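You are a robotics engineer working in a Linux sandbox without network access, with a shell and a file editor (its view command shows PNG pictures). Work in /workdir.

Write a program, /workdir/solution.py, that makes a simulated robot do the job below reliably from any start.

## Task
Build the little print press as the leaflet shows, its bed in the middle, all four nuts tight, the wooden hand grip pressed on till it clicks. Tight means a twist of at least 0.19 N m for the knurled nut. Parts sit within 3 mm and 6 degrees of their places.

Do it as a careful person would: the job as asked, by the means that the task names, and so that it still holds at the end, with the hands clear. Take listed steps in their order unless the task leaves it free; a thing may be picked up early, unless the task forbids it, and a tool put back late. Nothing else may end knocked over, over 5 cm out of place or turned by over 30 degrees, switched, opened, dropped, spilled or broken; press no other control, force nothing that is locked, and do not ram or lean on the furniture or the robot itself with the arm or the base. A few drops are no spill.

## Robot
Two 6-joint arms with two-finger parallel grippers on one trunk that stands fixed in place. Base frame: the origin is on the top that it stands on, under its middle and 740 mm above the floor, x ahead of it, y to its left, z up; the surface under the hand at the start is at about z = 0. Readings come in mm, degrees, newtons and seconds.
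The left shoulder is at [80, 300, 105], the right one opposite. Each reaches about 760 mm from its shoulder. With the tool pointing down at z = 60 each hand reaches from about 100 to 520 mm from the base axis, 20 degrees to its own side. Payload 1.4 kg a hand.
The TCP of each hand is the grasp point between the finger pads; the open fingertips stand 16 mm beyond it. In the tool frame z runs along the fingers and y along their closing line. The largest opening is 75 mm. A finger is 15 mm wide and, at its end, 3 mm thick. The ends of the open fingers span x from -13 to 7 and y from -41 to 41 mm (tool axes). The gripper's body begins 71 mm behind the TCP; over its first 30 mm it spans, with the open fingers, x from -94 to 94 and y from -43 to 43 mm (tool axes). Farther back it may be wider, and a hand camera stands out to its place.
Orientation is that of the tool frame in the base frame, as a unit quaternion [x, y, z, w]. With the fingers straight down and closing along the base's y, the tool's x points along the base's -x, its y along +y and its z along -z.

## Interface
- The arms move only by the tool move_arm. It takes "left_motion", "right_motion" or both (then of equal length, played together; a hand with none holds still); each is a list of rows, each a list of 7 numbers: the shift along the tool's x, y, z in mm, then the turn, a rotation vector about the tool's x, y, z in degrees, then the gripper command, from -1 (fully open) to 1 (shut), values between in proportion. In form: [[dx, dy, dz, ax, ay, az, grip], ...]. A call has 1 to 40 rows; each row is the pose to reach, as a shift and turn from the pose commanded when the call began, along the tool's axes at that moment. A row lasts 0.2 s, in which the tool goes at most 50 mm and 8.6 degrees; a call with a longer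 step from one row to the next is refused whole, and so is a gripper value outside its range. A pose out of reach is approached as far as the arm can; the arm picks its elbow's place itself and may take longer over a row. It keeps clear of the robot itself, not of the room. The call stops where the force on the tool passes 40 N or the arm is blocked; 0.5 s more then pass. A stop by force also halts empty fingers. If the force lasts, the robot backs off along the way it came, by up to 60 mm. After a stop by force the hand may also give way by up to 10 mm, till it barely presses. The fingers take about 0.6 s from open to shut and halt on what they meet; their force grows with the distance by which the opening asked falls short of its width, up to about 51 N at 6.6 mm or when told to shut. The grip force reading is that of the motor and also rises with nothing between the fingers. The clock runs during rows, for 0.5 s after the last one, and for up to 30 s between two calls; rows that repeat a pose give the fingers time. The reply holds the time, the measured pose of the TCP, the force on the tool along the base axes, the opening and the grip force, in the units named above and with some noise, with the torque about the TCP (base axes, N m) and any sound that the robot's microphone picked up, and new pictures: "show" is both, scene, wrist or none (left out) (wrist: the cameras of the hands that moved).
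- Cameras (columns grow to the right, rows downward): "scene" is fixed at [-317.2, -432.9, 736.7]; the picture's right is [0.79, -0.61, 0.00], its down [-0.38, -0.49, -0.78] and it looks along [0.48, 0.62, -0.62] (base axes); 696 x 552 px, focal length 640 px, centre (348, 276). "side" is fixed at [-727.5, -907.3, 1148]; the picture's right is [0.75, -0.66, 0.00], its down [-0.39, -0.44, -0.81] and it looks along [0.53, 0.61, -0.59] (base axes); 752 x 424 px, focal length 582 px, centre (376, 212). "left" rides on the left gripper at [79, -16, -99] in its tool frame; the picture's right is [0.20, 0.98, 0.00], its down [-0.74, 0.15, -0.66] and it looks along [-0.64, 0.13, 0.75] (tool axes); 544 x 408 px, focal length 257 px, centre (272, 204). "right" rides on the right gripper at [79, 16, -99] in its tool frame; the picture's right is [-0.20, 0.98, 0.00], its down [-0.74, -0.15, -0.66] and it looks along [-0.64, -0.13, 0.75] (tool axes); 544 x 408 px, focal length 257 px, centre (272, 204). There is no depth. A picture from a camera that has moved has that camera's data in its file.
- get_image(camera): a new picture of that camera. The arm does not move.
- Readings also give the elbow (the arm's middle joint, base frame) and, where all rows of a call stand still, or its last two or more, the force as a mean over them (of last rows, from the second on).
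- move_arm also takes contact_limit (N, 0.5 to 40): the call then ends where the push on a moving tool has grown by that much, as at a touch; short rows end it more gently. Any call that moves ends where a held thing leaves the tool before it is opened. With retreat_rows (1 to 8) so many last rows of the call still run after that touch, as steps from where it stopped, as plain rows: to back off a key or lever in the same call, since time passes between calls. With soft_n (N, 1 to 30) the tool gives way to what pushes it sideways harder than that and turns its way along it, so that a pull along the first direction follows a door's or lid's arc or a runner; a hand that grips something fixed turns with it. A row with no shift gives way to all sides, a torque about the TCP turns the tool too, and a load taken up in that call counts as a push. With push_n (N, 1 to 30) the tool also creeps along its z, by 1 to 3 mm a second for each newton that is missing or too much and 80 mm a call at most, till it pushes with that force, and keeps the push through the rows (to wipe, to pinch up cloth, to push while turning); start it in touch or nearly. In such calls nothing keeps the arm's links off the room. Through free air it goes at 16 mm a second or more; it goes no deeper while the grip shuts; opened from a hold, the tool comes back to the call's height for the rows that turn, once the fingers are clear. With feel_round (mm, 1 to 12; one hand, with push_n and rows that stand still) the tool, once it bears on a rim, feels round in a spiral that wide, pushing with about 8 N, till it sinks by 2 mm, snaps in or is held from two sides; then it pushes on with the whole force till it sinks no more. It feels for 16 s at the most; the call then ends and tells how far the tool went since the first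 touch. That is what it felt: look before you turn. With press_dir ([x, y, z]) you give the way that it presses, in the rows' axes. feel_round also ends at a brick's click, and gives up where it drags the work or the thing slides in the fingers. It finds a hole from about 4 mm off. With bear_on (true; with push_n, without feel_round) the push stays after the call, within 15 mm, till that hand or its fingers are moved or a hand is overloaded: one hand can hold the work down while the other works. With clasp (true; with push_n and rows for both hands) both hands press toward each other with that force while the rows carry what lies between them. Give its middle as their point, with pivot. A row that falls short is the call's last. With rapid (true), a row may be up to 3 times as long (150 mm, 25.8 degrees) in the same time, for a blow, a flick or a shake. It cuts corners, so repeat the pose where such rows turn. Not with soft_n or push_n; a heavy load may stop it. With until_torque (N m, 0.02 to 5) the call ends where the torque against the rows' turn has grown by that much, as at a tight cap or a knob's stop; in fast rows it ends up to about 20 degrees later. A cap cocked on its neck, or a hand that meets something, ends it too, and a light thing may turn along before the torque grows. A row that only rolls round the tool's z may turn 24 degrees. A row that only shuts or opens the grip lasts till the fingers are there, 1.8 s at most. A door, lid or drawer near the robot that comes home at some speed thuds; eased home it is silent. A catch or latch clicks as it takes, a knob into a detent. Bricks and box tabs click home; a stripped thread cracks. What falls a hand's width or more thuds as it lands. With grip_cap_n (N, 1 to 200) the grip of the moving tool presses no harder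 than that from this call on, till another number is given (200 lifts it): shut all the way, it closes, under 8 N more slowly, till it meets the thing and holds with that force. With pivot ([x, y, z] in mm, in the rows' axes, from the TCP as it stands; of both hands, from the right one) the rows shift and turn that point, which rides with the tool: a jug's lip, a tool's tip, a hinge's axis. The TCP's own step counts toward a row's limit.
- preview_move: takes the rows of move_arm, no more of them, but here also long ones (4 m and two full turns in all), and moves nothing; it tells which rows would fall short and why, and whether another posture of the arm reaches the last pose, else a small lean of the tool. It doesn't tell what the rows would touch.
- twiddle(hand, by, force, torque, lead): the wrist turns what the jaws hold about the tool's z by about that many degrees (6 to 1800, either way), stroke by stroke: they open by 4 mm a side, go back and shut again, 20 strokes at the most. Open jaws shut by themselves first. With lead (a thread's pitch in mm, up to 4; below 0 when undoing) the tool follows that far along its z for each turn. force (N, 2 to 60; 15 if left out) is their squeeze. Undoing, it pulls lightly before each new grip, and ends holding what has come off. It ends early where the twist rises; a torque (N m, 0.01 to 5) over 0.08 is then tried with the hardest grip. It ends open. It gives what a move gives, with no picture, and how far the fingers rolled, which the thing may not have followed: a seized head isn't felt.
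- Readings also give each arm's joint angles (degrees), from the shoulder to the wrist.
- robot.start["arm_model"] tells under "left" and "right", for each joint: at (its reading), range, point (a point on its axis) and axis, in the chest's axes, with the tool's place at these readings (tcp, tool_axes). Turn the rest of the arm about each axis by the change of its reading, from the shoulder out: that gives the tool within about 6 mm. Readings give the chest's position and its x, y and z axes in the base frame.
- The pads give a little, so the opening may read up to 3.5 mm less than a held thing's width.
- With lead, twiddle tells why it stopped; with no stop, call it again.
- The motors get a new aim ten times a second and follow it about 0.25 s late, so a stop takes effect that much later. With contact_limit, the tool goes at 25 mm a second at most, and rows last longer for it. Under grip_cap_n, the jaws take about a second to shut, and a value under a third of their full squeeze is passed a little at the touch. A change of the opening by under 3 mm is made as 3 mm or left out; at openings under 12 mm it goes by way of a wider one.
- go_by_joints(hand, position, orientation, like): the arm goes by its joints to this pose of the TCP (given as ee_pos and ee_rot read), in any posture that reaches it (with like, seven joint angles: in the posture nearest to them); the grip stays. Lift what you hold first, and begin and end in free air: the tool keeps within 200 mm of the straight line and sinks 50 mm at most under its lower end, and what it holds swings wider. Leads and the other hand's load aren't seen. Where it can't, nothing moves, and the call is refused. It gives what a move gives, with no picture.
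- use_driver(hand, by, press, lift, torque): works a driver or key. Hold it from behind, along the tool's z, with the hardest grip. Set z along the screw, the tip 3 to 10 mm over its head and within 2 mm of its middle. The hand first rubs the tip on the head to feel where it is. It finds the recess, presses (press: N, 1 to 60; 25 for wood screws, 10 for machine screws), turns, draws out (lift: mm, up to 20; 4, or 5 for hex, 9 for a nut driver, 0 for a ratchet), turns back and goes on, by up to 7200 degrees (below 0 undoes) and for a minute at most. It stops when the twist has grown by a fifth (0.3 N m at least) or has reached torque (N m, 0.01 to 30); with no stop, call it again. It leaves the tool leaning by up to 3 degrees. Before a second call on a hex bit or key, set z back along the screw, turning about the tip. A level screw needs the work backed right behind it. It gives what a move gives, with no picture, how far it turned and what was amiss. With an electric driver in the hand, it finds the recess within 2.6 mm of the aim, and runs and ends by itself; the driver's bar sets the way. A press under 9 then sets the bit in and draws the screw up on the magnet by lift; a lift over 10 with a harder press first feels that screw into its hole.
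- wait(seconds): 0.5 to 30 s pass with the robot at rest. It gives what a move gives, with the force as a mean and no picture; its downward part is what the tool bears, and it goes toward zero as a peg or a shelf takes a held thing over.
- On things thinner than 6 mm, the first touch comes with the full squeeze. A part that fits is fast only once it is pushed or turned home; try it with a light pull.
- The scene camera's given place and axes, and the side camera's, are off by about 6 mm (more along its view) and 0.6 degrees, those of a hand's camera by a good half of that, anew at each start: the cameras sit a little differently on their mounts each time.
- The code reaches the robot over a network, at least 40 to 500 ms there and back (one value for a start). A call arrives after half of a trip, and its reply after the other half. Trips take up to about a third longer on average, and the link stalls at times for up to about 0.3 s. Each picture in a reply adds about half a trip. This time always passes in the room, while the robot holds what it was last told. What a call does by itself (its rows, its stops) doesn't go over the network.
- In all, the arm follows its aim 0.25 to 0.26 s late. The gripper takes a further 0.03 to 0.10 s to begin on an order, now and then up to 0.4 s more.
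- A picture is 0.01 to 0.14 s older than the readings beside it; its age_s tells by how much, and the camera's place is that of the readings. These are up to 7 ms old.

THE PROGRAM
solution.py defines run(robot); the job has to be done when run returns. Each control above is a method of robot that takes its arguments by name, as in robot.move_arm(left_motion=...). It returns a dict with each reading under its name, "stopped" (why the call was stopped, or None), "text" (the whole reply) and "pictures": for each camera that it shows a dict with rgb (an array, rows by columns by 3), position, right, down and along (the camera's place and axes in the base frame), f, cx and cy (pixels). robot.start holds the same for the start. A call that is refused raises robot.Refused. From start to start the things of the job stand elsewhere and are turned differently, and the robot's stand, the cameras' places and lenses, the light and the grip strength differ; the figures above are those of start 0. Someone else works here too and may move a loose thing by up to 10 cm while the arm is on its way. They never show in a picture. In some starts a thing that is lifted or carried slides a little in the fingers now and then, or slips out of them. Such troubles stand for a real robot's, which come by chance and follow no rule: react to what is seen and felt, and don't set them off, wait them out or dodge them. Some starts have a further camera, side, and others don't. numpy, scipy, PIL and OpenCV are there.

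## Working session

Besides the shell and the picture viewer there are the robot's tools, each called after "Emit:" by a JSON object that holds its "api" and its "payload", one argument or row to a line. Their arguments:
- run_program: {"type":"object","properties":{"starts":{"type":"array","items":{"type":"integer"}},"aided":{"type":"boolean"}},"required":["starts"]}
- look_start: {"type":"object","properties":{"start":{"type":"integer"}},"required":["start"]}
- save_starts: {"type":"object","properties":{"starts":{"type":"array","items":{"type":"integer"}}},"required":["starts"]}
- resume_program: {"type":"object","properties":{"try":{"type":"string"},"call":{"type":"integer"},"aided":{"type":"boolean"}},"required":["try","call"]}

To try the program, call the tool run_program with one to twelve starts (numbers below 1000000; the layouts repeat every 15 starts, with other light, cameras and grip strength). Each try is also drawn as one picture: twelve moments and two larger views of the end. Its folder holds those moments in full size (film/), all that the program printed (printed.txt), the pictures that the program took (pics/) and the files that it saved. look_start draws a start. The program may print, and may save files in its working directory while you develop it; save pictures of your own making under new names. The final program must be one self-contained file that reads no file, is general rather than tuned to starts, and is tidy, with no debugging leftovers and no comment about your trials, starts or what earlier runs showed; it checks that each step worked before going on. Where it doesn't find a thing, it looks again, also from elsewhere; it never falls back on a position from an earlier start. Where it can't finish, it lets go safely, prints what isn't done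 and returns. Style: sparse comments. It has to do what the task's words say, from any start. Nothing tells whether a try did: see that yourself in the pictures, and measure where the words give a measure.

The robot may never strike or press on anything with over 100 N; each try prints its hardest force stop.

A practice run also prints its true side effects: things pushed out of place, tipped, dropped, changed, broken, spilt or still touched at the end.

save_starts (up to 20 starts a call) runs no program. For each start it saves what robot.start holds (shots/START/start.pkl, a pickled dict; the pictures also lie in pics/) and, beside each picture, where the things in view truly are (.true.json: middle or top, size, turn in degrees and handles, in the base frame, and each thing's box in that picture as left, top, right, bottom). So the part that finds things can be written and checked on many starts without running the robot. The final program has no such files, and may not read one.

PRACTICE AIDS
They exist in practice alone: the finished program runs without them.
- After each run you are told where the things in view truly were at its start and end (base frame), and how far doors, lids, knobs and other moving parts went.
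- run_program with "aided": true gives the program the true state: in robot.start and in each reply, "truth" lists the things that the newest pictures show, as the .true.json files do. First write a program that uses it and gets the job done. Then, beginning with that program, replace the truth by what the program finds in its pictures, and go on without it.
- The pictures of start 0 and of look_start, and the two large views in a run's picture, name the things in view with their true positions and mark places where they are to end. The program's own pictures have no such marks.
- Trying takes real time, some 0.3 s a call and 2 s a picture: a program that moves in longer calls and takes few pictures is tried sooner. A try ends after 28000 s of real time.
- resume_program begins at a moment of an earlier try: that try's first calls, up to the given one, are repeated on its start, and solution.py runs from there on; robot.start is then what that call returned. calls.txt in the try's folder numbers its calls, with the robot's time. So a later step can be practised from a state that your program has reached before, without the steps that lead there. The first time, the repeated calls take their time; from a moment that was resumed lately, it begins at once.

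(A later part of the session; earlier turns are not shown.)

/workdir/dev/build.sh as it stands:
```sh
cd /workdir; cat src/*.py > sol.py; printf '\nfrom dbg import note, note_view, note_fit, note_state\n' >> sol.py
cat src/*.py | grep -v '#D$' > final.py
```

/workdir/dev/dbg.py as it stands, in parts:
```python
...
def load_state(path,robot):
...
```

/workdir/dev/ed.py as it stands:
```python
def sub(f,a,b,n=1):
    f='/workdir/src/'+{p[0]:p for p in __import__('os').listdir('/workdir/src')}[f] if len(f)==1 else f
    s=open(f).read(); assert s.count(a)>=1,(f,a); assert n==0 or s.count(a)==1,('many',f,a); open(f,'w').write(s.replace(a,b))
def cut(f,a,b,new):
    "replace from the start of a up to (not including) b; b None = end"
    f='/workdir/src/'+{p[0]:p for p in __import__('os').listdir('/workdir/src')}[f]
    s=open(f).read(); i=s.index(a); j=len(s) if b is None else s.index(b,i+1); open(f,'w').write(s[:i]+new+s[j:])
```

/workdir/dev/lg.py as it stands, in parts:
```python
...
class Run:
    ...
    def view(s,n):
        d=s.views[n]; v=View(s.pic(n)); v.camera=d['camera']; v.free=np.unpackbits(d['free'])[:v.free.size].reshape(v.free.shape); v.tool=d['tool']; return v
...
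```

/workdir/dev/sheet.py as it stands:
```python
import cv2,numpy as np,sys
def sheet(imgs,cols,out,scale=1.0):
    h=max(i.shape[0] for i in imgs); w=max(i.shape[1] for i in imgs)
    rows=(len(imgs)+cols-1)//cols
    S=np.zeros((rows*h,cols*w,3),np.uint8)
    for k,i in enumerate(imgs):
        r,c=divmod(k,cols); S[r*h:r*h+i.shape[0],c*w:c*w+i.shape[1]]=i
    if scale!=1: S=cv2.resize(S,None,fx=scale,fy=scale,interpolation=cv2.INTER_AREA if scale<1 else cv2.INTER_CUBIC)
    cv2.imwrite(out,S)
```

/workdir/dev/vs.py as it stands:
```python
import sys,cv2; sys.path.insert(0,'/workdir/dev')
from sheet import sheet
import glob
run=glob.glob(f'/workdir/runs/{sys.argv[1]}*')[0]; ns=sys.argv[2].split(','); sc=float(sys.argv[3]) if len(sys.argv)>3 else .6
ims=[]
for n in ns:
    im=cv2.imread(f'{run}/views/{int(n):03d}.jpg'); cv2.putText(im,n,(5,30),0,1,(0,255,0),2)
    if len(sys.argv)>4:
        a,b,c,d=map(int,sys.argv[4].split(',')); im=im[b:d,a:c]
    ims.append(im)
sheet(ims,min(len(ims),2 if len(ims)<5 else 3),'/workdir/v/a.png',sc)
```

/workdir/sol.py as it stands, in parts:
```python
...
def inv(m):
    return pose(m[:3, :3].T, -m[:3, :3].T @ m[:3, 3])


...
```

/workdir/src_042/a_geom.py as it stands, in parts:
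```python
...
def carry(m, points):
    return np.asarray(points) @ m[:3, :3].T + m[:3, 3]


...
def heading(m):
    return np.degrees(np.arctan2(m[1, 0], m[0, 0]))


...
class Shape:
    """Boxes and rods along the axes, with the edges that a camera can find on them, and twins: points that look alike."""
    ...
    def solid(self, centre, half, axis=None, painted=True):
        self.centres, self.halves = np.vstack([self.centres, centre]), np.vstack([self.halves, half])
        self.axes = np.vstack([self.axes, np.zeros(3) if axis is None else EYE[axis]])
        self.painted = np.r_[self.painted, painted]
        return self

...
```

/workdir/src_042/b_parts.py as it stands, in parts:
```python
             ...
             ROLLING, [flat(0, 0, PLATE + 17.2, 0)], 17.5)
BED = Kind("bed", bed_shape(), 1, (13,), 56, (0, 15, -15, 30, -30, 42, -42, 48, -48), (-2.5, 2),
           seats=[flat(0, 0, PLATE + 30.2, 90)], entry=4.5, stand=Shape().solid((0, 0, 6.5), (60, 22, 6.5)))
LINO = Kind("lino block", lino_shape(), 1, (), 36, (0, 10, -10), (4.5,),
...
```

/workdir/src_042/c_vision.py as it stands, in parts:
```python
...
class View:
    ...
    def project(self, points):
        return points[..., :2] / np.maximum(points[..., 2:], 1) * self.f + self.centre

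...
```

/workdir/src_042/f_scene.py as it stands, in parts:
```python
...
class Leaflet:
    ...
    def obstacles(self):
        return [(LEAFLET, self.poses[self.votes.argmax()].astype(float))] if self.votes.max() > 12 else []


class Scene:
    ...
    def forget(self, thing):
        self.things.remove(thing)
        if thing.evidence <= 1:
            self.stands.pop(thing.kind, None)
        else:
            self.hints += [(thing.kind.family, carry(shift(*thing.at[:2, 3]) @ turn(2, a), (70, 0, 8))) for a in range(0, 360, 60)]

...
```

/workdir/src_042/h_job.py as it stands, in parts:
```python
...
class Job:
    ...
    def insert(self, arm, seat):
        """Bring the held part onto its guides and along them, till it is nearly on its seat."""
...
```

```bash
cd /workdir; awk -F'[][ ]' '$2>=416 && $2<=520' runs/042_start110/out.txt | grep -E "TROUBLE|PLAN|found|GRIP|view|stop|measure bed" | cut -c1-260 | head -70; python dev/vs.py 042_start110 70,71,72,73,74,75 0.6
```

```text
[416 769] view 73 left tcp [415.88 424.62  68.53] gap 74.90 q [ 25.  27.  -6.  68.   1. -63.]
[416 769]    measure bed q 0.87 c 0.97 s 0.73 [415.7 382.9   2. ] yaw -90.6 far 170
[421 775] view 74 left tcp [415.48 425.21  52.09] gap 74.90 q [ 25.  28.  -3.  65.   1. -63.]
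[421 775]    measure bed q 0.86 c 0.96 s 0.73 [415.9 383.5   2.2] yaw -90.5 far 154
[422 778]   stop left stopped in row 4 (left hand): the force on the tool changed by as much as was asked; the commanded pose now lies on the row's line, as far along as the tool got [-2.  -0.4  0.5] []
[423 780] TROUBLE the fingers met something on the way to the bed
[423 780] PLAN bed left cost 14.11 from [415.87 383.21   2.22] to [297.96  99.28  43.61] grip [42.  0. 18.] 0.00 True 1 0
[427 802] view 75 left tcp [414.45 425.56  68.11] gap 74.90 q [ 26.  27.  -5.  68.   0. -63.]
[427 802]    measure bed q 0.87 c 0.97 s 0.71 [415.4 382.8   2.6] yaw -90.5 far 169
[432 808] view 76 left tcp [414.46 424.31  54.34] gap 74.90 q [ 26.  27.  -3.  65.   0. -63.]
[432 808]    measure bed q 0.87 c 0.96 s 0.73 [415.9 382.2   1.9] yaw -90.7 far 157
[434 812]   stop left stopped in row 4 (left hand): the force on the tool changed by as much as was asked; the commanded pose now lies on the row's line, as far along as the tool got [0.8 0.4 3.4] []
[435 814] TROUBLE the fingers met something on the way to the bed
[435 814] PLAN bed left cost 18.20 from [415.9  382.35   2.04] to [297.97  99.24  43.61] grip [42.  0. 18.] 0.00 True 1 0
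[439 828] view 77 left tcp [415.15 423.71  68.33] gap 74.90 q [ 25.  27.  -5.  68.   0. -63.]
[439 828]    measure bed q 0.88 c 0.97 s 0.74 [415.4 384.3   2.4] yaw -90.4 far 170
[444 834] view 78 left tcp [413.23 424.73  51.62] gap 74.90 q [ 26.  27.  -2.  64.   0. -63.]
[444 834]    measure bed q 0.87 c 0.97 s 0.74 [415.9 383.6   2.3] yaw -90.6 far 154
[446 838]   stop left stopped in row 4 (left hand): the force on the tool changed by as much as was asked; the commanded pose now lies on the row's line, as far along as the tool got [0.3 0.1 2.2] []
[447 840] TROUBLE the fingers met something on the way to the bed
[447 840] PLAN bed left cost 10.46 from [415.78 383.71   2.28] to [160.  90.   0.] grip [-50.59   0.    19.4 ] 15.00 False 1 0
[451 863] view 79 left tcp [413.16 448.38  69.1 ] gap 74.90 q [ 23.  26.  -5.  75. -13. 115.]
[451 863]    measure bed q 0.79 c 0.83 s 1.00 [415.8 384.4   2.5] yaw -90.8 far 220
[456 868] view 80 left tcp [415.11 440.44  53.  ] gap 74.90 q [ 22.  26.  -2.  71. -13. 115.]
[456 868]    measure bed q 0.81 c 0.85 s 1.00 [416.  385.1   3.7] yaw -90.5 far 202
[458 873]   stop left stopped in row 4 (left hand): the force on the tool changed by as much as was asked; the commanded pose now lies on the row's line, as far along as the tool got [-0.9  0.5  0.4] []
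[459 874] TROUBLE the fingers met something on the way to the bed
[459 874] PLAN bed left cost 11.49 from [415.79 384.79   3.31] to [340. 420.   0.] grip [33.42  0.   18.75] -20.00 False 1 0
[463 896] view 81 left tcp [413.61 436.2   68.96] gap 74.90 q [ 33.  38. -18.  80. -16. -53.]
[463 896]    measure bed q 0.94 c 0.87 s 0.77 [414.1 383.8   2.2] yaw -90.3 far 187
[468 901] view 82 left tcp [413.33 429.61  50.28] gap 74.90 q [ 33.  39. -14.  77. -16. -54.]
[468 901]    measure bed q 0.89 c 0.91 s 0.78 [415.2 382.9   1.9] yaw -90.7 far 169
[470 905]   stop left stopped in row 4 (left hand): the force on the tool changed by as much as was asked; the commanded pose now lies on the row's line, as far along as the tool got [-2.  -1.5 -0.2] []
[471 907] TROUBLE the fingers met something on the way to the bed
[471 907] PLAN bed left cost 9.43 from [415.1  383.28   2.01] to [297.93  99.23  43.66] grip [-51.75   0.    19.64] 22.00 True 1 0
[475 922] view 83 left tcp [413.76 311.67  66.51] gap 74.90 q [ -2.  18.   7.  65.  23. -90.]
[475 922]    measure bed q 0.76 c 0.96 s 1.00 [416.  384.1   1.9] yaw -90.3 far 224
[475 922] PLAN bed left cost 22.90 from [415.85 383.95   1.82] to [297.95  99.25  43.65] grip [42.  0. 18.] 0.00 True 1 0
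[479 942] view 84 left tcp [412.69 426.56  68.2 ] gap 74.90 q [ 26.  27.  -5.  69.   1. -63.]
[479 942]    measure bed q 0.87 c 0.97 s 0.71 [415.1 384.6   1.7] yaw -90.4 far 170
[484 947] view 85 left tcp [415.84 426.77  50.76] gap 74.90 q [ 26.  27.  -3.  65.   0. -63.]
[484 947]    measure bed q 0.89 c 0.97 s 0.71 [415.5 383.6   1.6] yaw -90.4 far 153
[486 951]   stop left stopped in row 4 (left hand): the force on the tool changed by as much as was asked; the commanded pose now lies on the row's line, as far along as the tool got [-1.2 -0.5 -0.8] []
[487 953] TROUBLE the fingers met something on the way to the bed
[487 953] PLAN bed left cost 14.36 from [415.49 383.87   1.62] to [160.  90.   0.] grip [-50.59   0.    19.4 ] 15.00 False 1 0
[491 975] view 86 left tcp [415.13 446.96  68.38] gap 74.90 q [ 23.  26.  -6.  75. -13. 115.]
[491 975]    measure bed q 0.76 c 0.84 s 1.00 [415.  386.5   3.7] yaw -90.5 far 216
[496 981] view 87 left tcp [414.37 441.9   52.98] gap 74.90 q [ 22.  26.  -2.  72. -13. 114.]
[496 981]    measure bed q 0.80 c 0.84 s 1.00 [415.4 385.6   3.3] yaw -90.5 far 203
[497 984]   stop left stopped in row 4 (left hand): the force on the tool changed by as much as was asked; the commanded pose now lies on the row's line, as far along as the tool got [-1.1 -0.5  0. ] []
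[498 986] TROUBLE the fingers met something on the way to the bed
[498 986] PLAN bed left cost 9.47 from [415.23 385.7    3.26] to [297.94  99.28  43.66] grip [-51.75   0.    19.64] 22.00 True 1 0
[502 1003] view 88 left tcp [413.19 314.21  68.59] gap 74.90 q [ -2.  18.   6.  66.  24. -89.]
[502 1003]    measure bed q 0.84 c 0.97 s 1.00 [416.2 383.6   2.2] yaw -90.5 far 222
[502 1003] PLAN bed left cost 15.27 from [416.09 384.06   2.34] to [160.  60.   0.] grip [45.41  0.   19.4 ] 15.00 False 1 0
[506 1021] view 89 left tcp [416.41 414.82  70.14] gap 74.90 q [ 18.  21.   1.  62.  15. -70.]
[506 1021]    measure bed q 0.90 c 0.99 s 0.71 [414.8 384.9   1.7] yaw -90.3 far 162
[511 1026] view 90 left tcp [413.46 422.74  48.57] gap 74.90 q [ 19.  22.   5.  58.  15. -69.]
[511 1026]    measure bed q 0.88 c 0.98 s 0.70 [414.9 385.3   2.2] yaw -90.3 far 138
[512 1029]   stop left stopped in row 4 (left hand): the force on the tool changed by as much as was asked; the commanded pose now lies on the row's line, as far along as the tool got [0.3 0.5 2.1] []
[513 1030] TROUBLE the fingers met something on the way to the bed
```

View /workdir/v/a.png

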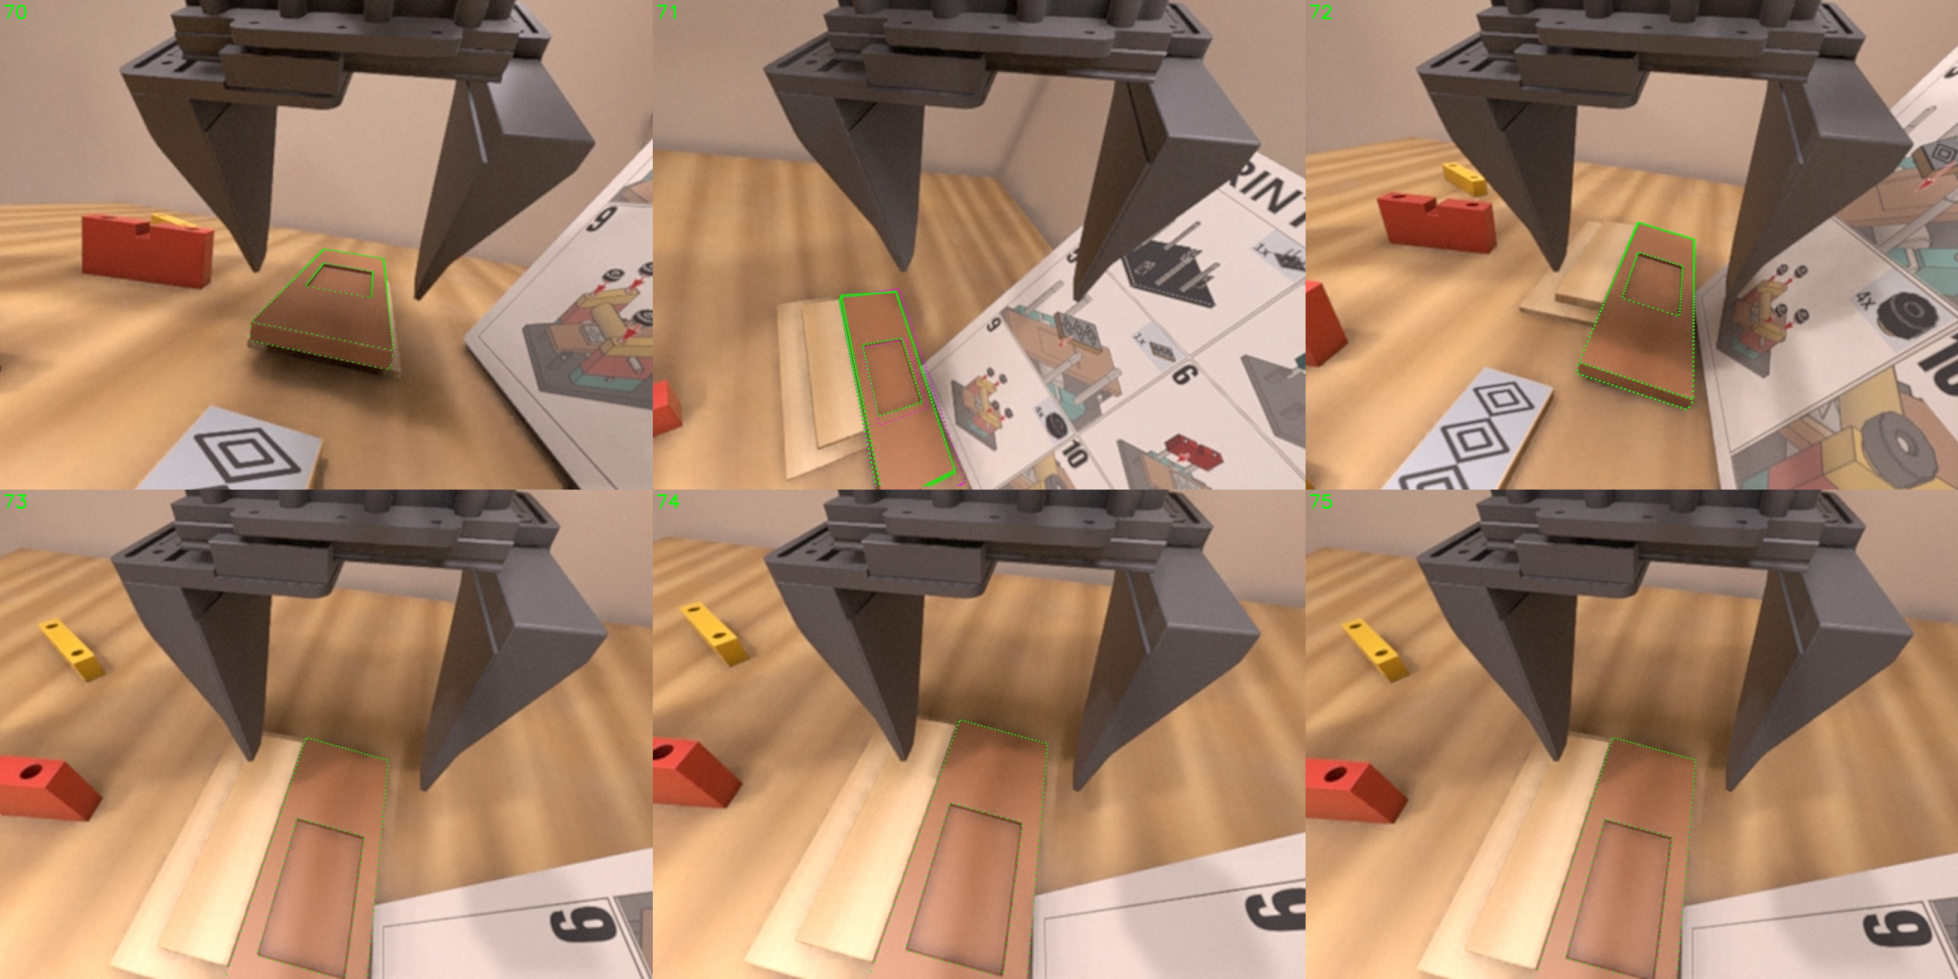

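```bash
cd /workdir; ls runs/042_start110/states | sort -n | tail -14 | tr '\n' ' '; cat > /tmp/t9.py <<'EOF'
import sys; sys.path[:0]=['/workdir','/workdir/dev']
from lg import *
import dbg,sol
for st in (385,408,412,423):
    job=dbg.load_state(f'/workdir/runs/042_start110/states/{st}.pkl',None); sc=job.scene
    print(st,{k.name:(a[:3,3].round().tolist(),round(sol.heading(a))) for k,a in sc.stands.items()},[a[:3,3].round().tolist()+[round(sol.heading(a))] for s,a in sc.leaflet.obstacles()])
R=Run('042_start110')
at=dbg.load_state('/workdir/runs/042_start110/states/408.pkl',None).scene.stands[sol.BED]
ims=[]
for n in (71,72,73,79):
    v=R.view(n); im=cv2.resize(np.uint8(v.rgb[:,:,::-1]),None,fx=2,fy=2,interpolation=cv2.INTER_CUBIC)
    for (hx,hy,z),col in (((60,22,13),(0,255,0)),((70,35,5),(255,0,0))):
        p=sol.carry(sol.inv(v.camera)@at,np.array([(hx,hy,z),(-hx,hy,z),(-hx,-hy,z),(hx,-hy,z)],float))
        cv2.polylines(im,[np.int32(v.project(p)*2+.5)],True,col,1)
    ims.append(im[::-1,::-1])
cv2.imwrite('/workdir/v/a.png',np.vstack([np.hstack(ims[:2]),np.hstack(ims[2:])]))
EOF
python /tmp/t9.py
```

```text
307.pkl 345.pkl 385.pkl 408.pkl 412.pkl 423.pkl 435.pkl 447.pkl 459.pkl 471.pkl 475.pkl 487.pkl 498.pkl 502.pkl 385 {'bed': ([372.0, 407.0, -1.0], 90), 'brass roller': ([286.0, -115.0, -0.0], -91), 'hand grip': ([238.0, -268.0, 0.0], -91)} [[460.0, 180.0, 0.0, 4]]
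408 {'bed': ([375.0, 408.0, 0.0], 90), 'brass roller': ([286.0, -115.0, -0.0], -91), 'hand grip': ([237.0, -268.0, 0.0], -91)} [[460.0, 180.0, 0.0, 4]]
412 {'brass roller': ([286.0, -115.0, 0.0], -91), 'hand grip': ([238.0, -268.0, 0.0], -91)} [[460.0, 180.0, 0.0, 4]]
423 {'brass roller': ([286.0, -115.0, 0.0], -91), 'hand grip': ([238.0, -268.0, 0.0], -91)} [[460.0, 180.0, 0.0, 4]]
```

View /workdir/v/a.png

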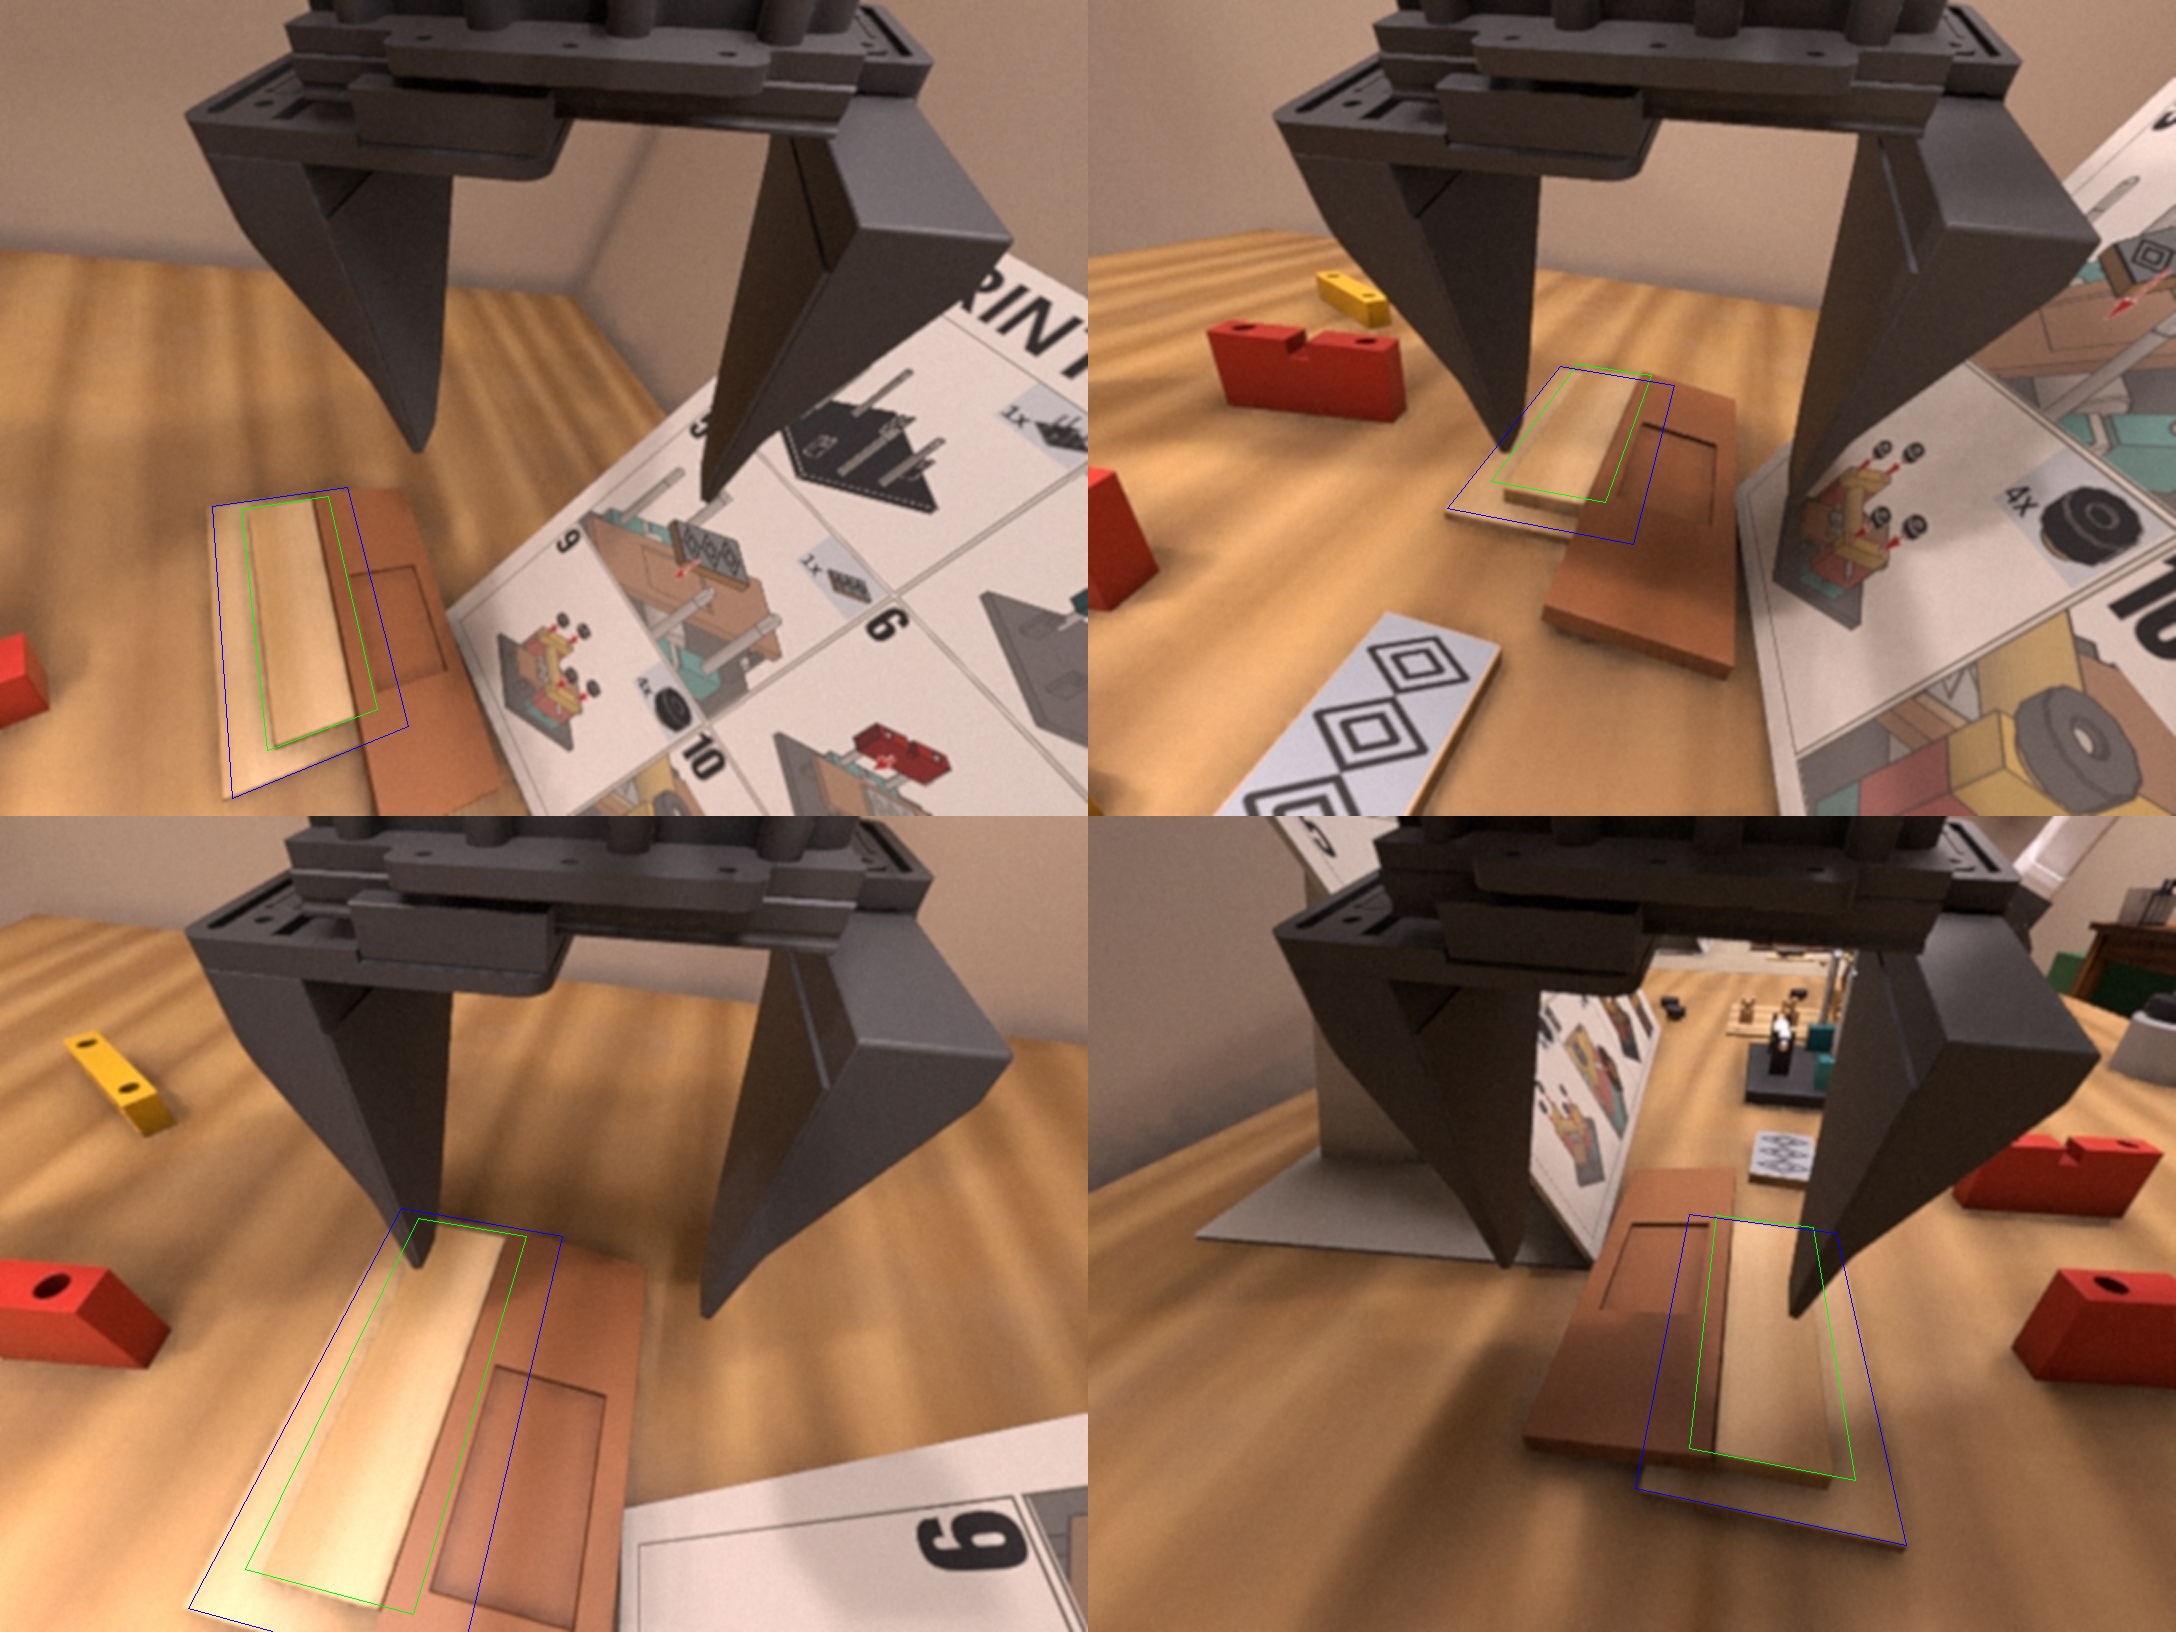

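```bash
cd /workdir; cat > /tmp/e4.py <<'EOF'
import sys; sys.path.insert(0,'/workdir/dev')
from ed import *
sub('b','stand=Shape().solid((0, 0, 6.5), (60, 22, 6.5)))','stand=Shape().solid((0, 0, 6.5), (60, 18, 6.5)).solid((0, 0, 2.5), (70, 35, 2.5)))')
sub('b','(0, 15, -15, 30, -30, 42, -42, 48, -48), (-2.5, 2),','(0, 15, -15, 30, -30, 42, -42, 48, -48, 70, -70), (-2.5, 2),')
sub('f','''        if thing.evidence <= 1:
            self.stands.pop(thing.kind, None)
        else:
''','''        if thing.evidence <= 1 and thing.kind.family not in self.fallen:
            self.stands.pop(thing.kind, None)
        if thing.evidence > 1:
''')
EOF
python /tmp/e4.py; sh dev/build.sh; for s in 80 120 133; do echo == $s; grep -E "TROUBLE|found .*(tumbled|\[.*\] *$)|PLAN (short|nut|white)" runs/042_start$s/out.txt | awk -F'[][ ]' '$2>60' | cut -c1-170 | head -60; done
```

```text
== 80
[75 133] PLAN short bearing block left cost 3.23 from [ 95.97 426.98  -0.01] to [160. 120.   0.] grip [17.74  0.   26.63] -10.00 False 0 0
[98 178] PLAN short bearing block left cost 1.97 from [160.07 121.05   0.  ] to [298.61 150.79  13.71] grip [ 5.41  0.   27.4 ] 15.00 True 0 0
[112 199] TROUBLE the short bearing block has slipped
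[119 209] found short bearing block [183.55 103.51   0.02] -101.61 tumbled 
[119 209] PLAN short bearing block right cost 5.94 from [183.55 103.51   0.02] to [190.   0.   0.] grip [32.43  0.   20.08] 40.00 False 0 2
[125 253] found short bearing block [183.95 103.97   0.07] -101.93 tumbled 
[125 253] PLAN short bearing block left cost 2.63 from [183.95 103.97   0.07] to [130.  90.   0.] grip [27.74  0.   19.63] -10.00 False 0 2
[150 330] PLAN short bearing block left cost 4.71 from [129.86  89.55   0.  ] to [160.  90.   0.] grip [31.    0.   19.36] -30.00 False 0 2
[171 384] PLAN short bearing block right cost 2.20 from [161.75  88.79   0.  ] to [160.   0.   0.] grip [ 7.07  0.   76.62] 45.00 False 0 1
[177 401] found short bearing block [161.51  91.96   0.02] -120.71 tumbled 
[177 401] PLAN short bearing block right cost 2.59 from [161.51  91.96   0.02] to [130.   0.   0.] grip [10.43  0.   77.08] 40.00 False 0 1
[191 435] TROUBLE the short bearing block has slipped
[198 444] found short bearing block [ 30.91 -64.28  -0.02] 24.21 tumbled 
[202 452] found short bearing block [  6.87 -79.94   0.01] 24.29 tumbled 
[202 452] PLAN short bearing block right cost 3.23 from [  6.87 -79.94   0.01] to [160.  60.   0.] grip [30.23  0.   21.51] -25.00 False 0 2
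[206 487] found short bearing block [ 15.29 -81.36   0.03] 24.41 tumbled 
[206 487] PLAN short bearing block right cost 2.72 from [ 15.29 -81.36   0.03] to [190.   0.   0.] grip [30.23  0.   21.51] -25.00 False 0 2
[229 545] PLAN short bearing block left cost 1.38 from [190.     2.86   0.  ] to [160. 120.   0.] grip [13.06  0.   73.56] 65.00 False 0 1
[235 568] found short bearing block [189.8  -70.98   3.28] -89.47 tumbled [-0.02 -0.01  1.  ]
[235 568] PLAN short bearing block left cost 7.40 from [189.8  -70.98   3.28] to [160.  60.   0.] grip [-32.43   0.    20.08] 40.00 False 0 2
[247 600] TROUBLE the fingers met something on the way to the short bearing block
[247 600] PLAN short bearing block left cost 12.00 from [190.31 -67.44   6.85] to [130.  30.   0.] grip [-33.07   0.    19.62] 45.00 False 0 2
[263 643] TROUBLE the fingers missed the short bearing block
[263 643] PLAN short bearing block right cost 4.50 from [191.88 -70.85   7.51] to [160.  30.   0.] grip [-17.13   0.    19.59] 5.00 False 0 2
[269 686] found short bearing block [188.09   1.12   0.01] 90.81 tumbled 
[269 686] PLAN short bearing block left cost 0.94 from [188.09   1.12   0.01] to [130.  60.   0.] grip [11.66  0.   76.03] 50.00 False 0 1
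[285 720] TROUBLE the short bearing block has slipped
[292 729] PLAN short bearing block left cost 0.94 from [185.46   7.29  -0.01] to [130.  60.   0.] grip [11.66  0.   76.03] 50.00 False 0 1
[296 739] found short bearing block [184.81   8.11   0.02] 94.38 tumbled 
[296 739] PLAN short bearing block left cost 1.38 from [184.81   8.11   0.02] to [160. 120.   0.] grip [13.06  0.   73.56] 65.00 False 0 1
[317 790] PLAN short bearing block left cost 1.97 from [159.34 117.88   0.  ] to [299.37 149.91  13.51] grip [ 5.41  0.   27.4 ] 15.00 True 0 0
[321 801] PLAN short bearing block left cost 1.97 from [161.08 118.47   0.02] to [299.34 149.91  13.36] grip [ 5.41  0.   27.4 ] 15.00 True 0 0
[335 820] TROUBLE the short bearing block has slipped
[342 829] PLAN short bearing block left cost 1.97 from [161.31 117.86   0.  ] to [299.97 150.6   13.3 ] grip [ 5.41  0.   27.4 ] 15.00 True 0 0
[346 838] PLAN short bearing block left cost 1.97 from [160.84 117.84   0.02] to [299.85 150.47  13.22] grip [ 5.41  0.   27.4 ] 15.00 True 0 0
[362 862] TROUBLE the short bearing block has slipped
[369 871] found short bearing block [187.31  54.88   0.03] -72.72 tumbled 
[379 892] PLAN short bearing block left cost 5.75 from [184.87  54.52  -0.03] to [130.  60.   0.] grip [-23.     0.    20.61] 30.00 False 0 2
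[385 925] found short bearing block [187.18  55.37   0.08] -74.35 tumbled 
[385 925] PLAN short bearing block left cost 6.37 from [187.18  55.37   0.08] to [160. 120.   0.] grip [-17.13   0.    19.37] -5.00 False 0 2
[408 994] PLAN short bearing block left cost 4.33 from [159.99 120.07   0.  ] to [130.  60.   0.] grip [23.    0.   19.36] -30.00 False 0 2
[431 1054] PLAN short bearing block left cost 1.61 from [129.74  58.48   0.  ] to [130.   0.   0.] grip [11.07  0.   74.85] -45.00 False 0 1
[435 1072] found short bearing block [129.38  59.94   0.02] 149.24 tumbled 
[435 1072] PLAN short bearing block left cost 1.61 from [129.38  59.94   0.02] to [160.   0.   0.] grip [11.07  0.   74.85] -45.00 False 0 1
[456 1116] PLAN short bearing block left cost 1.98 from [160.64  -4.71   0.  ] to [299.79 148.87  13.05] grip [ 5.41  0.   27.4 ] 15.00 True 0 0
[460 1121] PLAN short bearing block left cost 1.97 from [159.56  -2.95   0.04] to [300.12 148.91  12.89] grip [ 5.41  0.   27.4 ] 15.00 True 0 0
[492 1173] PLAN white guide roller right cost 1.81 from [ 363.31 -114.88   10.41] to [234.15  98.66  37.62] grip [-3.75  0.   14.14] 22.00 True 0 0
[532 1236] PLAN white guide roller left cost 1.95 from [ 323.44 -112.72   10.59] to [364.58  97.14  36.58] grip [-3.75  0.   14.14] 22.00 True 0 0
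[865 1759] PLAN nut right cost 0.11 from [ 317.56 -264.14    0.  ] to [269.84  46.64  94.05] grip [-2.59  0.   24.4 ] 15.00 True 0 0
[951 1930] PLAN nut right cost 0.40 from [ 473.31 -103.73   -0.  ] to [326.4   45.62  93.69] grip [-3.75  0.   24.64] 22.00 True 0 0
[1065 2136] PLAN nut right cost 1.01 from [ 486.1  -158.28   -0.  ] to [271.71 150.59  93.32] grip [-5.    0.   24.61] 30.00 True 0 0
[1175 2339] PLAN nut right cost 0.03 from [ 173.56 -346.34    0.01] to [190.   0.   0.] grip [-1.39  0.   23.89] 8.00 False 0 0
[1200 2382] PLAN nut left cost 0.03 from [190.91   0.61   0.  ] to [327.27 149.96  93.5 ] grip [-1.39  0.   23.89] 8.00 True 0 0
== 120
[79 126] PLAN short bearing block left cost 0.11 from [451.14 524.24  -0.01] to [340. 120.   0.] grip [-2.59  0.   27.4 ] 15.00 False 0 0
[103 168] PLAN short bearing block right cost 2.58 from [339.9  119.57   0.  ] to [174.16 209.48  14.11] grip [-22.43   0.    27.08] 40.00 True 0 0
[150 240] PLAN white guide roller left cost 1.85 from [377.63 -10.09  19.46] to [177.99 125.3   39.45] grip [-2.59  0.   13.9 ] 15.00 True 0 0
[186 294] PLAN white guide roller left cost 1.09 from [386.91  -3.88  12.02] to [253.95 231.    37.78] grip [-2.59  0.   13.9 ] 15.00 True 0 0
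[190 300] PLAN white guide roller left cost 1.78 from [347.4    5.51  10.56] to [253.77 231.09  37.82] grip [-2.59  0.   13.9 ] 15.00 True 0 0
[519 787] PLAN nut left cost 0.03 from [151.81  25.95   0.  ] to [241.67 124.67  94.31] grip [-1.39  0.   23.89] 8.00 True 0 0
[632 961] PLAN nut left cost 0.03 from [132.99 -82.52   0.  ] to [274.36 169.9   93.99] grip [-1.39  0.   23.89] 8.00 True 0 0
[647 983] TROUBLE the nut has slipped
[658 996] found nut [172.5  -45.42  -0.  ] -168.44 tumbled 
[658 996] PLAN nut right cost 0.93 from [ 451.33 -100.25   -0.02] to [157.6  186.73  95.35] grip [-5.    0.   24.61] 30.00 True 0 0
[664 1006] PLAN nut right cost 0.92 from [ 449.9  -103.22   -0.01] to [157.61 186.73  95.36] grip [-5.    0.   24.61] 30.00 True 0 0
[784 1189] PLAN nut right cost 1.59 from [ 588.31 -154.36   -0.  ] to [274.85 170.58  93.88] grip [-6.43  0.   24.08] 40.00 True 0 0
[790 1200] PLAN nut right cost 1.59 from [ 588.03 -150.07   -0.02] to [274.85 170.56  93.92] grip [-6.43  0.   24.08] 40.00 True 0 0
[945 1416] PLAN nut left cost 3.01 from [173.13 -45.45  -0.  ] to [370. 150.   0.] grip [ 8.    0.   24.61] 30.00 False 0 1
[949 1430] found nut [176.11 -43.14   0.01] -168.64 tumbled 
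[949 1430] PLAN nut left cost 3.01 from [176.11 -43.14   0.01] to [100.  90.   0.] grip [ 8.    0.   24.61] 30.00 False 0 1
[959 1448] TROUBLE the nut is not where it was
[959 1448] PLAN nut left cost 6.99 from [177.14 -43.09   0.01] to [100.  90.   0.] grip [ 8.    0.   24.61] 30.00 False 0 1
[985 1511] PLAN nut left cost 0.11 from [101.46  90.     0.  ] to [190.84 232.42  94.7 ] grip [-2.59  0.   24.4 ] 15.00 True 0 0
[989 1520] PLAN nut left cost 0.11 from [98.76 91.23  0.01] to [190.83 232.42  94.69] grip [-2.59  0.   24.4 ] 15.00 True 0 0
== 133
[62 151] PLAN short bearing block left cost 2.69 from [178.53 464.28  -0.01] to [293.31 234.34  14.  ] grip [ 5.41  0.   27.4 ] 15.00 True 0 0
[96 224] PLAN short bearing block left cost 3.36 from [199.99 531.25   0.01] to [395.87 234.02  13.75] grip [ 5.41  0.   27.4 ] 15.00 True 0 0
[128 282] PLAN white guide roller left cost 0.11 from [340.28 -20.36  21.19] to [342.76 298.47  38.18] grip [-2.59  0.   13.9 ] 15.00 True 0 0
[165 342] PLAN white guide roller left cost 2.51 from [404.76   0.02  10.57] to [344.33 168.86  37.84] grip [ 6.25  0.   14.14] 22.00 True 0 0
[181 373] TROUBLE the white guide roller has slipped
[194 399] PLAN white guide roller left cost 1.75 from [372.15 110.71   5.41] to [344.63 168.65  38.31] grip [-2.59  0.   13.9 ] 15.00 True 0 0
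[200 411] PLAN white guide roller left cost 1.63 from [371.74 110.02   5.7 ] to [344.64 168.52  38.28] grip [-2.59  0.   13.9 ] 15.00 True 0 0
[534 1011] PLAN nut left cost 0.11 from [ 107.7  -153.05    0.  ] to [394.99 261.3   94.19] grip [-2.59  0.   24.4 ] 15.00 True 0 0
[645 1228] PLAN nut left cost 0.87 from [ 310.74 -159.98   -0.  ] to [395.87 205.56  93.86] grip [-5.    0.   24.61] 30.00 True 0 0
[781 1471] PLAN nut left cost 0.87 from [ 379.52 -140.07   -0.02] to [291.27 260.27  94.52] grip [-5.    0.   24.61] 30.00 True 0 0
[791 1487] TROUBLE the nut is not where it was
[791 1487] PLAN nut left cost 1.56 from [ 417.67 -129.19    0.  ] to [291.26 260.24  94.53] grip [-5.    0.   24.61] 30.00 True 0 0
[824 1536] TROUBLE the nut cannot be made out in the hand
[835 1564] PLAN nut left cost 0.03 from [250.32 120.18  -0.  ] to [291.91 204.23  94.54] grip [-1.39  0.   23.89] 8.00 True 0 0
[839 1576] PLAN nut left cost 0.03 from [250.07 121.41   0.01] to [291.97 203.96  94.4 ] grip [-1.39  0.   23.89] 8.00 True 0 0
[927 1763] PLAN nut right cost 0.11 from [ 514.78 -213.72    0.  ] to [250.  90.   0.] grip [-2.59  0.   24.4 ] 15.00 False 0 0
[933 1774] PLAN nut right cost 0.11 from [ 513.69 -215.05    0.  ] to [250.  90.   0.] grip [-2.59  0.   24.4 ] 15.00 False 0 0
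[955 1810] PLAN nut left cost 0.03 from [251.13  90.16   0.  ] to [291.5  260.11  94.06] grip [-1.39  0.   23.89] 8.00 True 0 0
```

```bash
cd /workdir; awk -F'[][ ]' '$2>=222 && $2<=270' runs/042_start80/out.txt | grep -E "TROUBLE|found|GRIP|view|stop|short" | cut -c1-150 | head -70; awk -F'[][ ]' '$2>=791 && $2<=826' runs/042_start133/out.txt | grep -E "TROUBLE|found|GRIP|view|stop|nut" | cut -c1-150 | head -40
```

```text
[224 535] view 37 right tcp [192.39  -7.69 112.31] gap 15.30 q [ 52. -26.  59.  -3.  33. -22.]
[224 535]    measure short bearing block q 0.89 c 0.95 s 0.74 [192.7  17.   82.9] yaw -101.1 far 154
[224 535]    learn short bearing block d [ 0.26  0.   -3.2 ] [ 0.44 -2.7   0.12] strain 7.7
[226 540]   stop right stopped in row 6 (right hand): the force on the tool changed by as much as was asked; the commanded pose now lies on the row's 
[229 545] PLAN short bearing block left cost 1.38 from [190.     2.86   0.  ] to [160. 120.   0.] grip [13.06  0.   73.56] 65.00 False 0 1
[235 568] view 38 left tcp [192.2   81.19 103.61] gap 74.50 q [-34. -38.  63.  16. -48.  33.]
[235 568]    anew short bearing block q 0.76 c 0.81 s 1.00 [189.8 -66.9   3.5] yaw -89.5 far 279
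[235 568]    anew* short bearing block q 0.73 c 0.80 s 1.00 [189.8 -66.8   2.2] yaw 90.5 far 279
[235 568]    anew short bearing block q 0.73 c 0.77 s 1.00 [189.7 -60.    4.3] yaw 90.5 far 272
[235 568]    anew* short bearing block q 0.78 c 0.86 s 1.00 [189.8 -71.    3.3] yaw -89.5 far 283
[235 568]    anew short bearing block q 0.67 c 0.59 s 1.00 [186.8 -75.3   5. ] yaw 90.5 far 287
[235 568]    anew* short bearing block q 0.88 c 0.36 s 1.00 [186.5 -31.5   5.9] yaw 90.4 far 244
[235 568]    anew* short bearing block q 0.88 c 0.34 s 1.00 [186.5 -31.5   5.9] yaw 90.4 far 244
[235 568]    anew short bearing block q 0.54 c 0.53 s 1.00 [ 187.1 -103.8    2.3] yaw 90.5 far 315
[235 568]    learn short bearing block d [-0.  0.  0.] [ 0. -0. -0.] strain 0.0
[235 568] found short bearing block [189.8  -70.98   3.28] -89.47 tumbled [-0.02 -0.01  1.  ]
[235 568] PLAN short bearing block left cost 7.40 from [189.8  -70.98   3.28] to [160.  60.   0.] grip [-32.43   0.    20.08] 40.00 False 0 2
[239 586] view 39 left tcp [189.23   4.95  79.64] gap 74.50 q [-60.  -9.  39.  27. -17.  24.]
[239 586]    measure short bearing block q 0.72 c 0.62 s 1.00 [191.3 -70.3   8.7] yaw -88.0 far 222
[239 586]    learn short bearing block d [-0.75  1.46  5.39] [-0.17 -0.17  1.43] strain 1.5
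[244 594] view 40 left tcp [188.14 -20.1   52.39] gap 35.70 q [-63.  -3.  40.  18. -16.  21.]
[244 594]    measure short bearing block q 0.72 c 0.58 s 1.00 [190.2 -66.1   6.1] yaw -88.2 far 185
[244 594]    learn short bearing block d [-3.81 -0.07 -1.18] [ 1.46 -2.94 -0.03] strain 2.8
[246 598]   stop left stopped in row 4 (left hand): the force on the tool changed by as much as was asked; the commanded pose now lies on the row's li
[247 600] TROUBLE the fingers met something on the way to the short bearing block
[247 600] PLAN short bearing block left cost 12.00 from [190.31 -67.44   6.85] to [130.  30.   0.] grip [-33.07   0.    19.62] 45.00 False 0 2
[251 625] view 41 left tcp [188.1   18.36  73.67] gap 74.50 q [-58. -17.  49.  16. -20.  23.]
[251 625]    measure short bearing block q 0.73 c 0.38 s 1.00 [193.1 -74.    9.3] yaw -86.8 far 231
[251 625]    learn short bearing block d [6.71 2.58 2.23] [-0.42 -2.59  1.43] strain 2.9
[256 632] view 42 left tcp [190.25 -13.24  45.33] gap 35.70 q [-60.  -9.  53.   0. -19.  19.]
[256 632]    measure short bearing block q 0.52 c 0.24 s 1.00 [191.7 -70.1   6.9] yaw -86.6 far 188
[256 632]    learn short bearing block d [-2.09 -0.2  -0.72] [-0.26 -1.81  0.18] strain 0.8
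[261 639] GRIP short bearing block gap 12.20 off [-0.4  -0.35  0.41]
[263 643] TROUBLE the fingers missed the short bearing block
[263 643] PLAN short bearing block right cost 4.50 from [191.88 -70.85   7.51] to [160.  30.   0.] grip [-17.13   0.    19.59] 5.00 False 0 2
[269 686] view 43 right tcp [190.99 -51.21  95.92] gap 74.50 q [ 68.  11.   9.  69.  -3. -30.]
[269 686]    anew short bearing block q 0.88 c 0.94 s 1.00 [187.8   0.9   0.1] yaw 90.9 far 241
[269 686]    anew* short bearing block q 0.66 c 0.87 s 1.00 [191.2  35.6  21.1] yaw -89.3 far 247
[269 686]    anew short bearing block q 0.58 c 0.84 s 1.00 [191.   40.1   1.4] yaw -89.9 far 265
[269 686]    anew* short bearing block q 0.64 c 0.82 s 1.00 [191.1  21.9  12.6] yaw -90.4 far 244
[269 686]    anew* short bearing block q 0.87 c 0.94 s 1.00 [187.8   1.   -0.1] yaw 90.9 far 241
[269 686]    anew* short bearing block q 0.68 c 0.85 s 1.00 [191.   35.2  23.3] yaw 91.2 far 245
[269 686]    anew* short bearing block q 0.61 c 0.82 s 1.00 [188.   27.   11.5] yaw 89.9 far 248
[269 686]    anew short bearing block q 0.57 c 0.76 s 1.00 [188.   28.5   1.9] yaw 89.9 far 257
[269 686]    anew* short bearing block q 0.50 c 0.85 s 1.00 [188.   22.9  16.1] yaw 89.4 far 242
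[269 686]    anew short bearing block q 0.47 c 0.77 s 1.00 [188.3  32.8  11. ] yaw 90.1 far 252
[269 686]    learn short bearing block d [-0.08  0.    0.11] [ 0.6   0.71 -0.  ] strain 3.3
[269 686] found short bearing block [188.09   1.12   0.01] 90.81 tumbled 
[269 686] PLAN short bearing block left cost 0.94 from [188.09   1.12   0.01] to [130.  60.   0.] grip [11.66  0.   76.03] 50.00 False 0 1
[791 1487] TROUBLE the nut is not where it was
[791 1487] PLAN nut left cost 1.56 from [ 417.67 -129.19    0.  ] to [291.26 260.24  94.53] grip [-5.    0.   24.61] 30.00 True 0 0
[795 1491] view 126 left tcp [396.52 -96.87  88.  ] gap 75.00 q [-49.  38. -25.  48.   7. -11.]
[795 1491]    measure nut q 0.83 c 0.57 s 1.00 [ 429.  -122.     0.9] yaw 0.8 far 212
[795 1491]    learn nut d [11.35  7.19  0.86] [ 0.55 -0.2   0.95] strain 2.6
[800 1498] view 127 left tcp [ 412.25 -111.69   43.24] gap 39.00 q [-48.  46. -29.  44.   7. -10.]
[800 1498]    measure nut q 0.78 c 0.49 s 1.00 [ 427.  -125.7   -0.4] yaw 0.1 far 171
[800 1498]    learn nut d [ 6.63  2.26 -0.42] [0.48 0.23 0.24] strain 0.5
[806 1507] GRIP nut gap 24.60 off [-0.97 -0.14 -0.08]
[811 1516] view 128 left tcp [292.92 265.99 151.04] gap 24.60 q [-17. -18.  25.  68.  26. -57.]
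[811 1516]    measure nut q 0.70 c 0.53 s 0.65 [300.1 273.  123.7] yaw 41.8 far 154
[811 1516]    learn nut d [ 6.    0.34 -2.08] [-0.15 -2.32  0.  ] strain 0.8
[814 1520] view 129 left tcp [285.26 257.14 141.06] gap 24.60 q [-18. -18.  27.  68.  24. -57.]
[814 1520]    measure nut q 0.76 c 0.50 s 0.65 [290.  262.3 114.3] yaw 40.8 far 152
[814 1520]    learn nut d [-0.92 -0.04  0.06] [-0.45  0.78  0.01] strain 0.6
[820 1530]   stop left stopped in row 5 (left hand): the force on the tool changed by as much as was asked; the commanded pose now lies on the row's l
[820 1530] peck nut dist 13.15 aim 7.50 [-1.2  1.1  0.3]
[823 1532] view 130 left tcp [287.25 254.84 139.5 ] gap 24.60 q [-19. -18.  27.  67.  24. -58.]
[823 1532]    measure nut q 0.50 c 0.46 s 0.65 [292.9 259.8 112.8] yaw 40.6 far 152
[824 1536] TROUBLE the nut cannot be made out in the hand
```

```bash
cd /workdir; python dev/vs.py 042_start80 37,38,43 0.6; cp v/a.png v/b.png; python dev/vs.py 042_start133 128,129,130 0.6; python -c "
import cv2,numpy as np
a,b=cv2.imread('/workdir/v/b.png'),cv2.imread('/workdir/v/a.png'); cv2.imwrite('/workdir/v/a.png',np.vstack([a,b]))"
```

```text
(no output)
```

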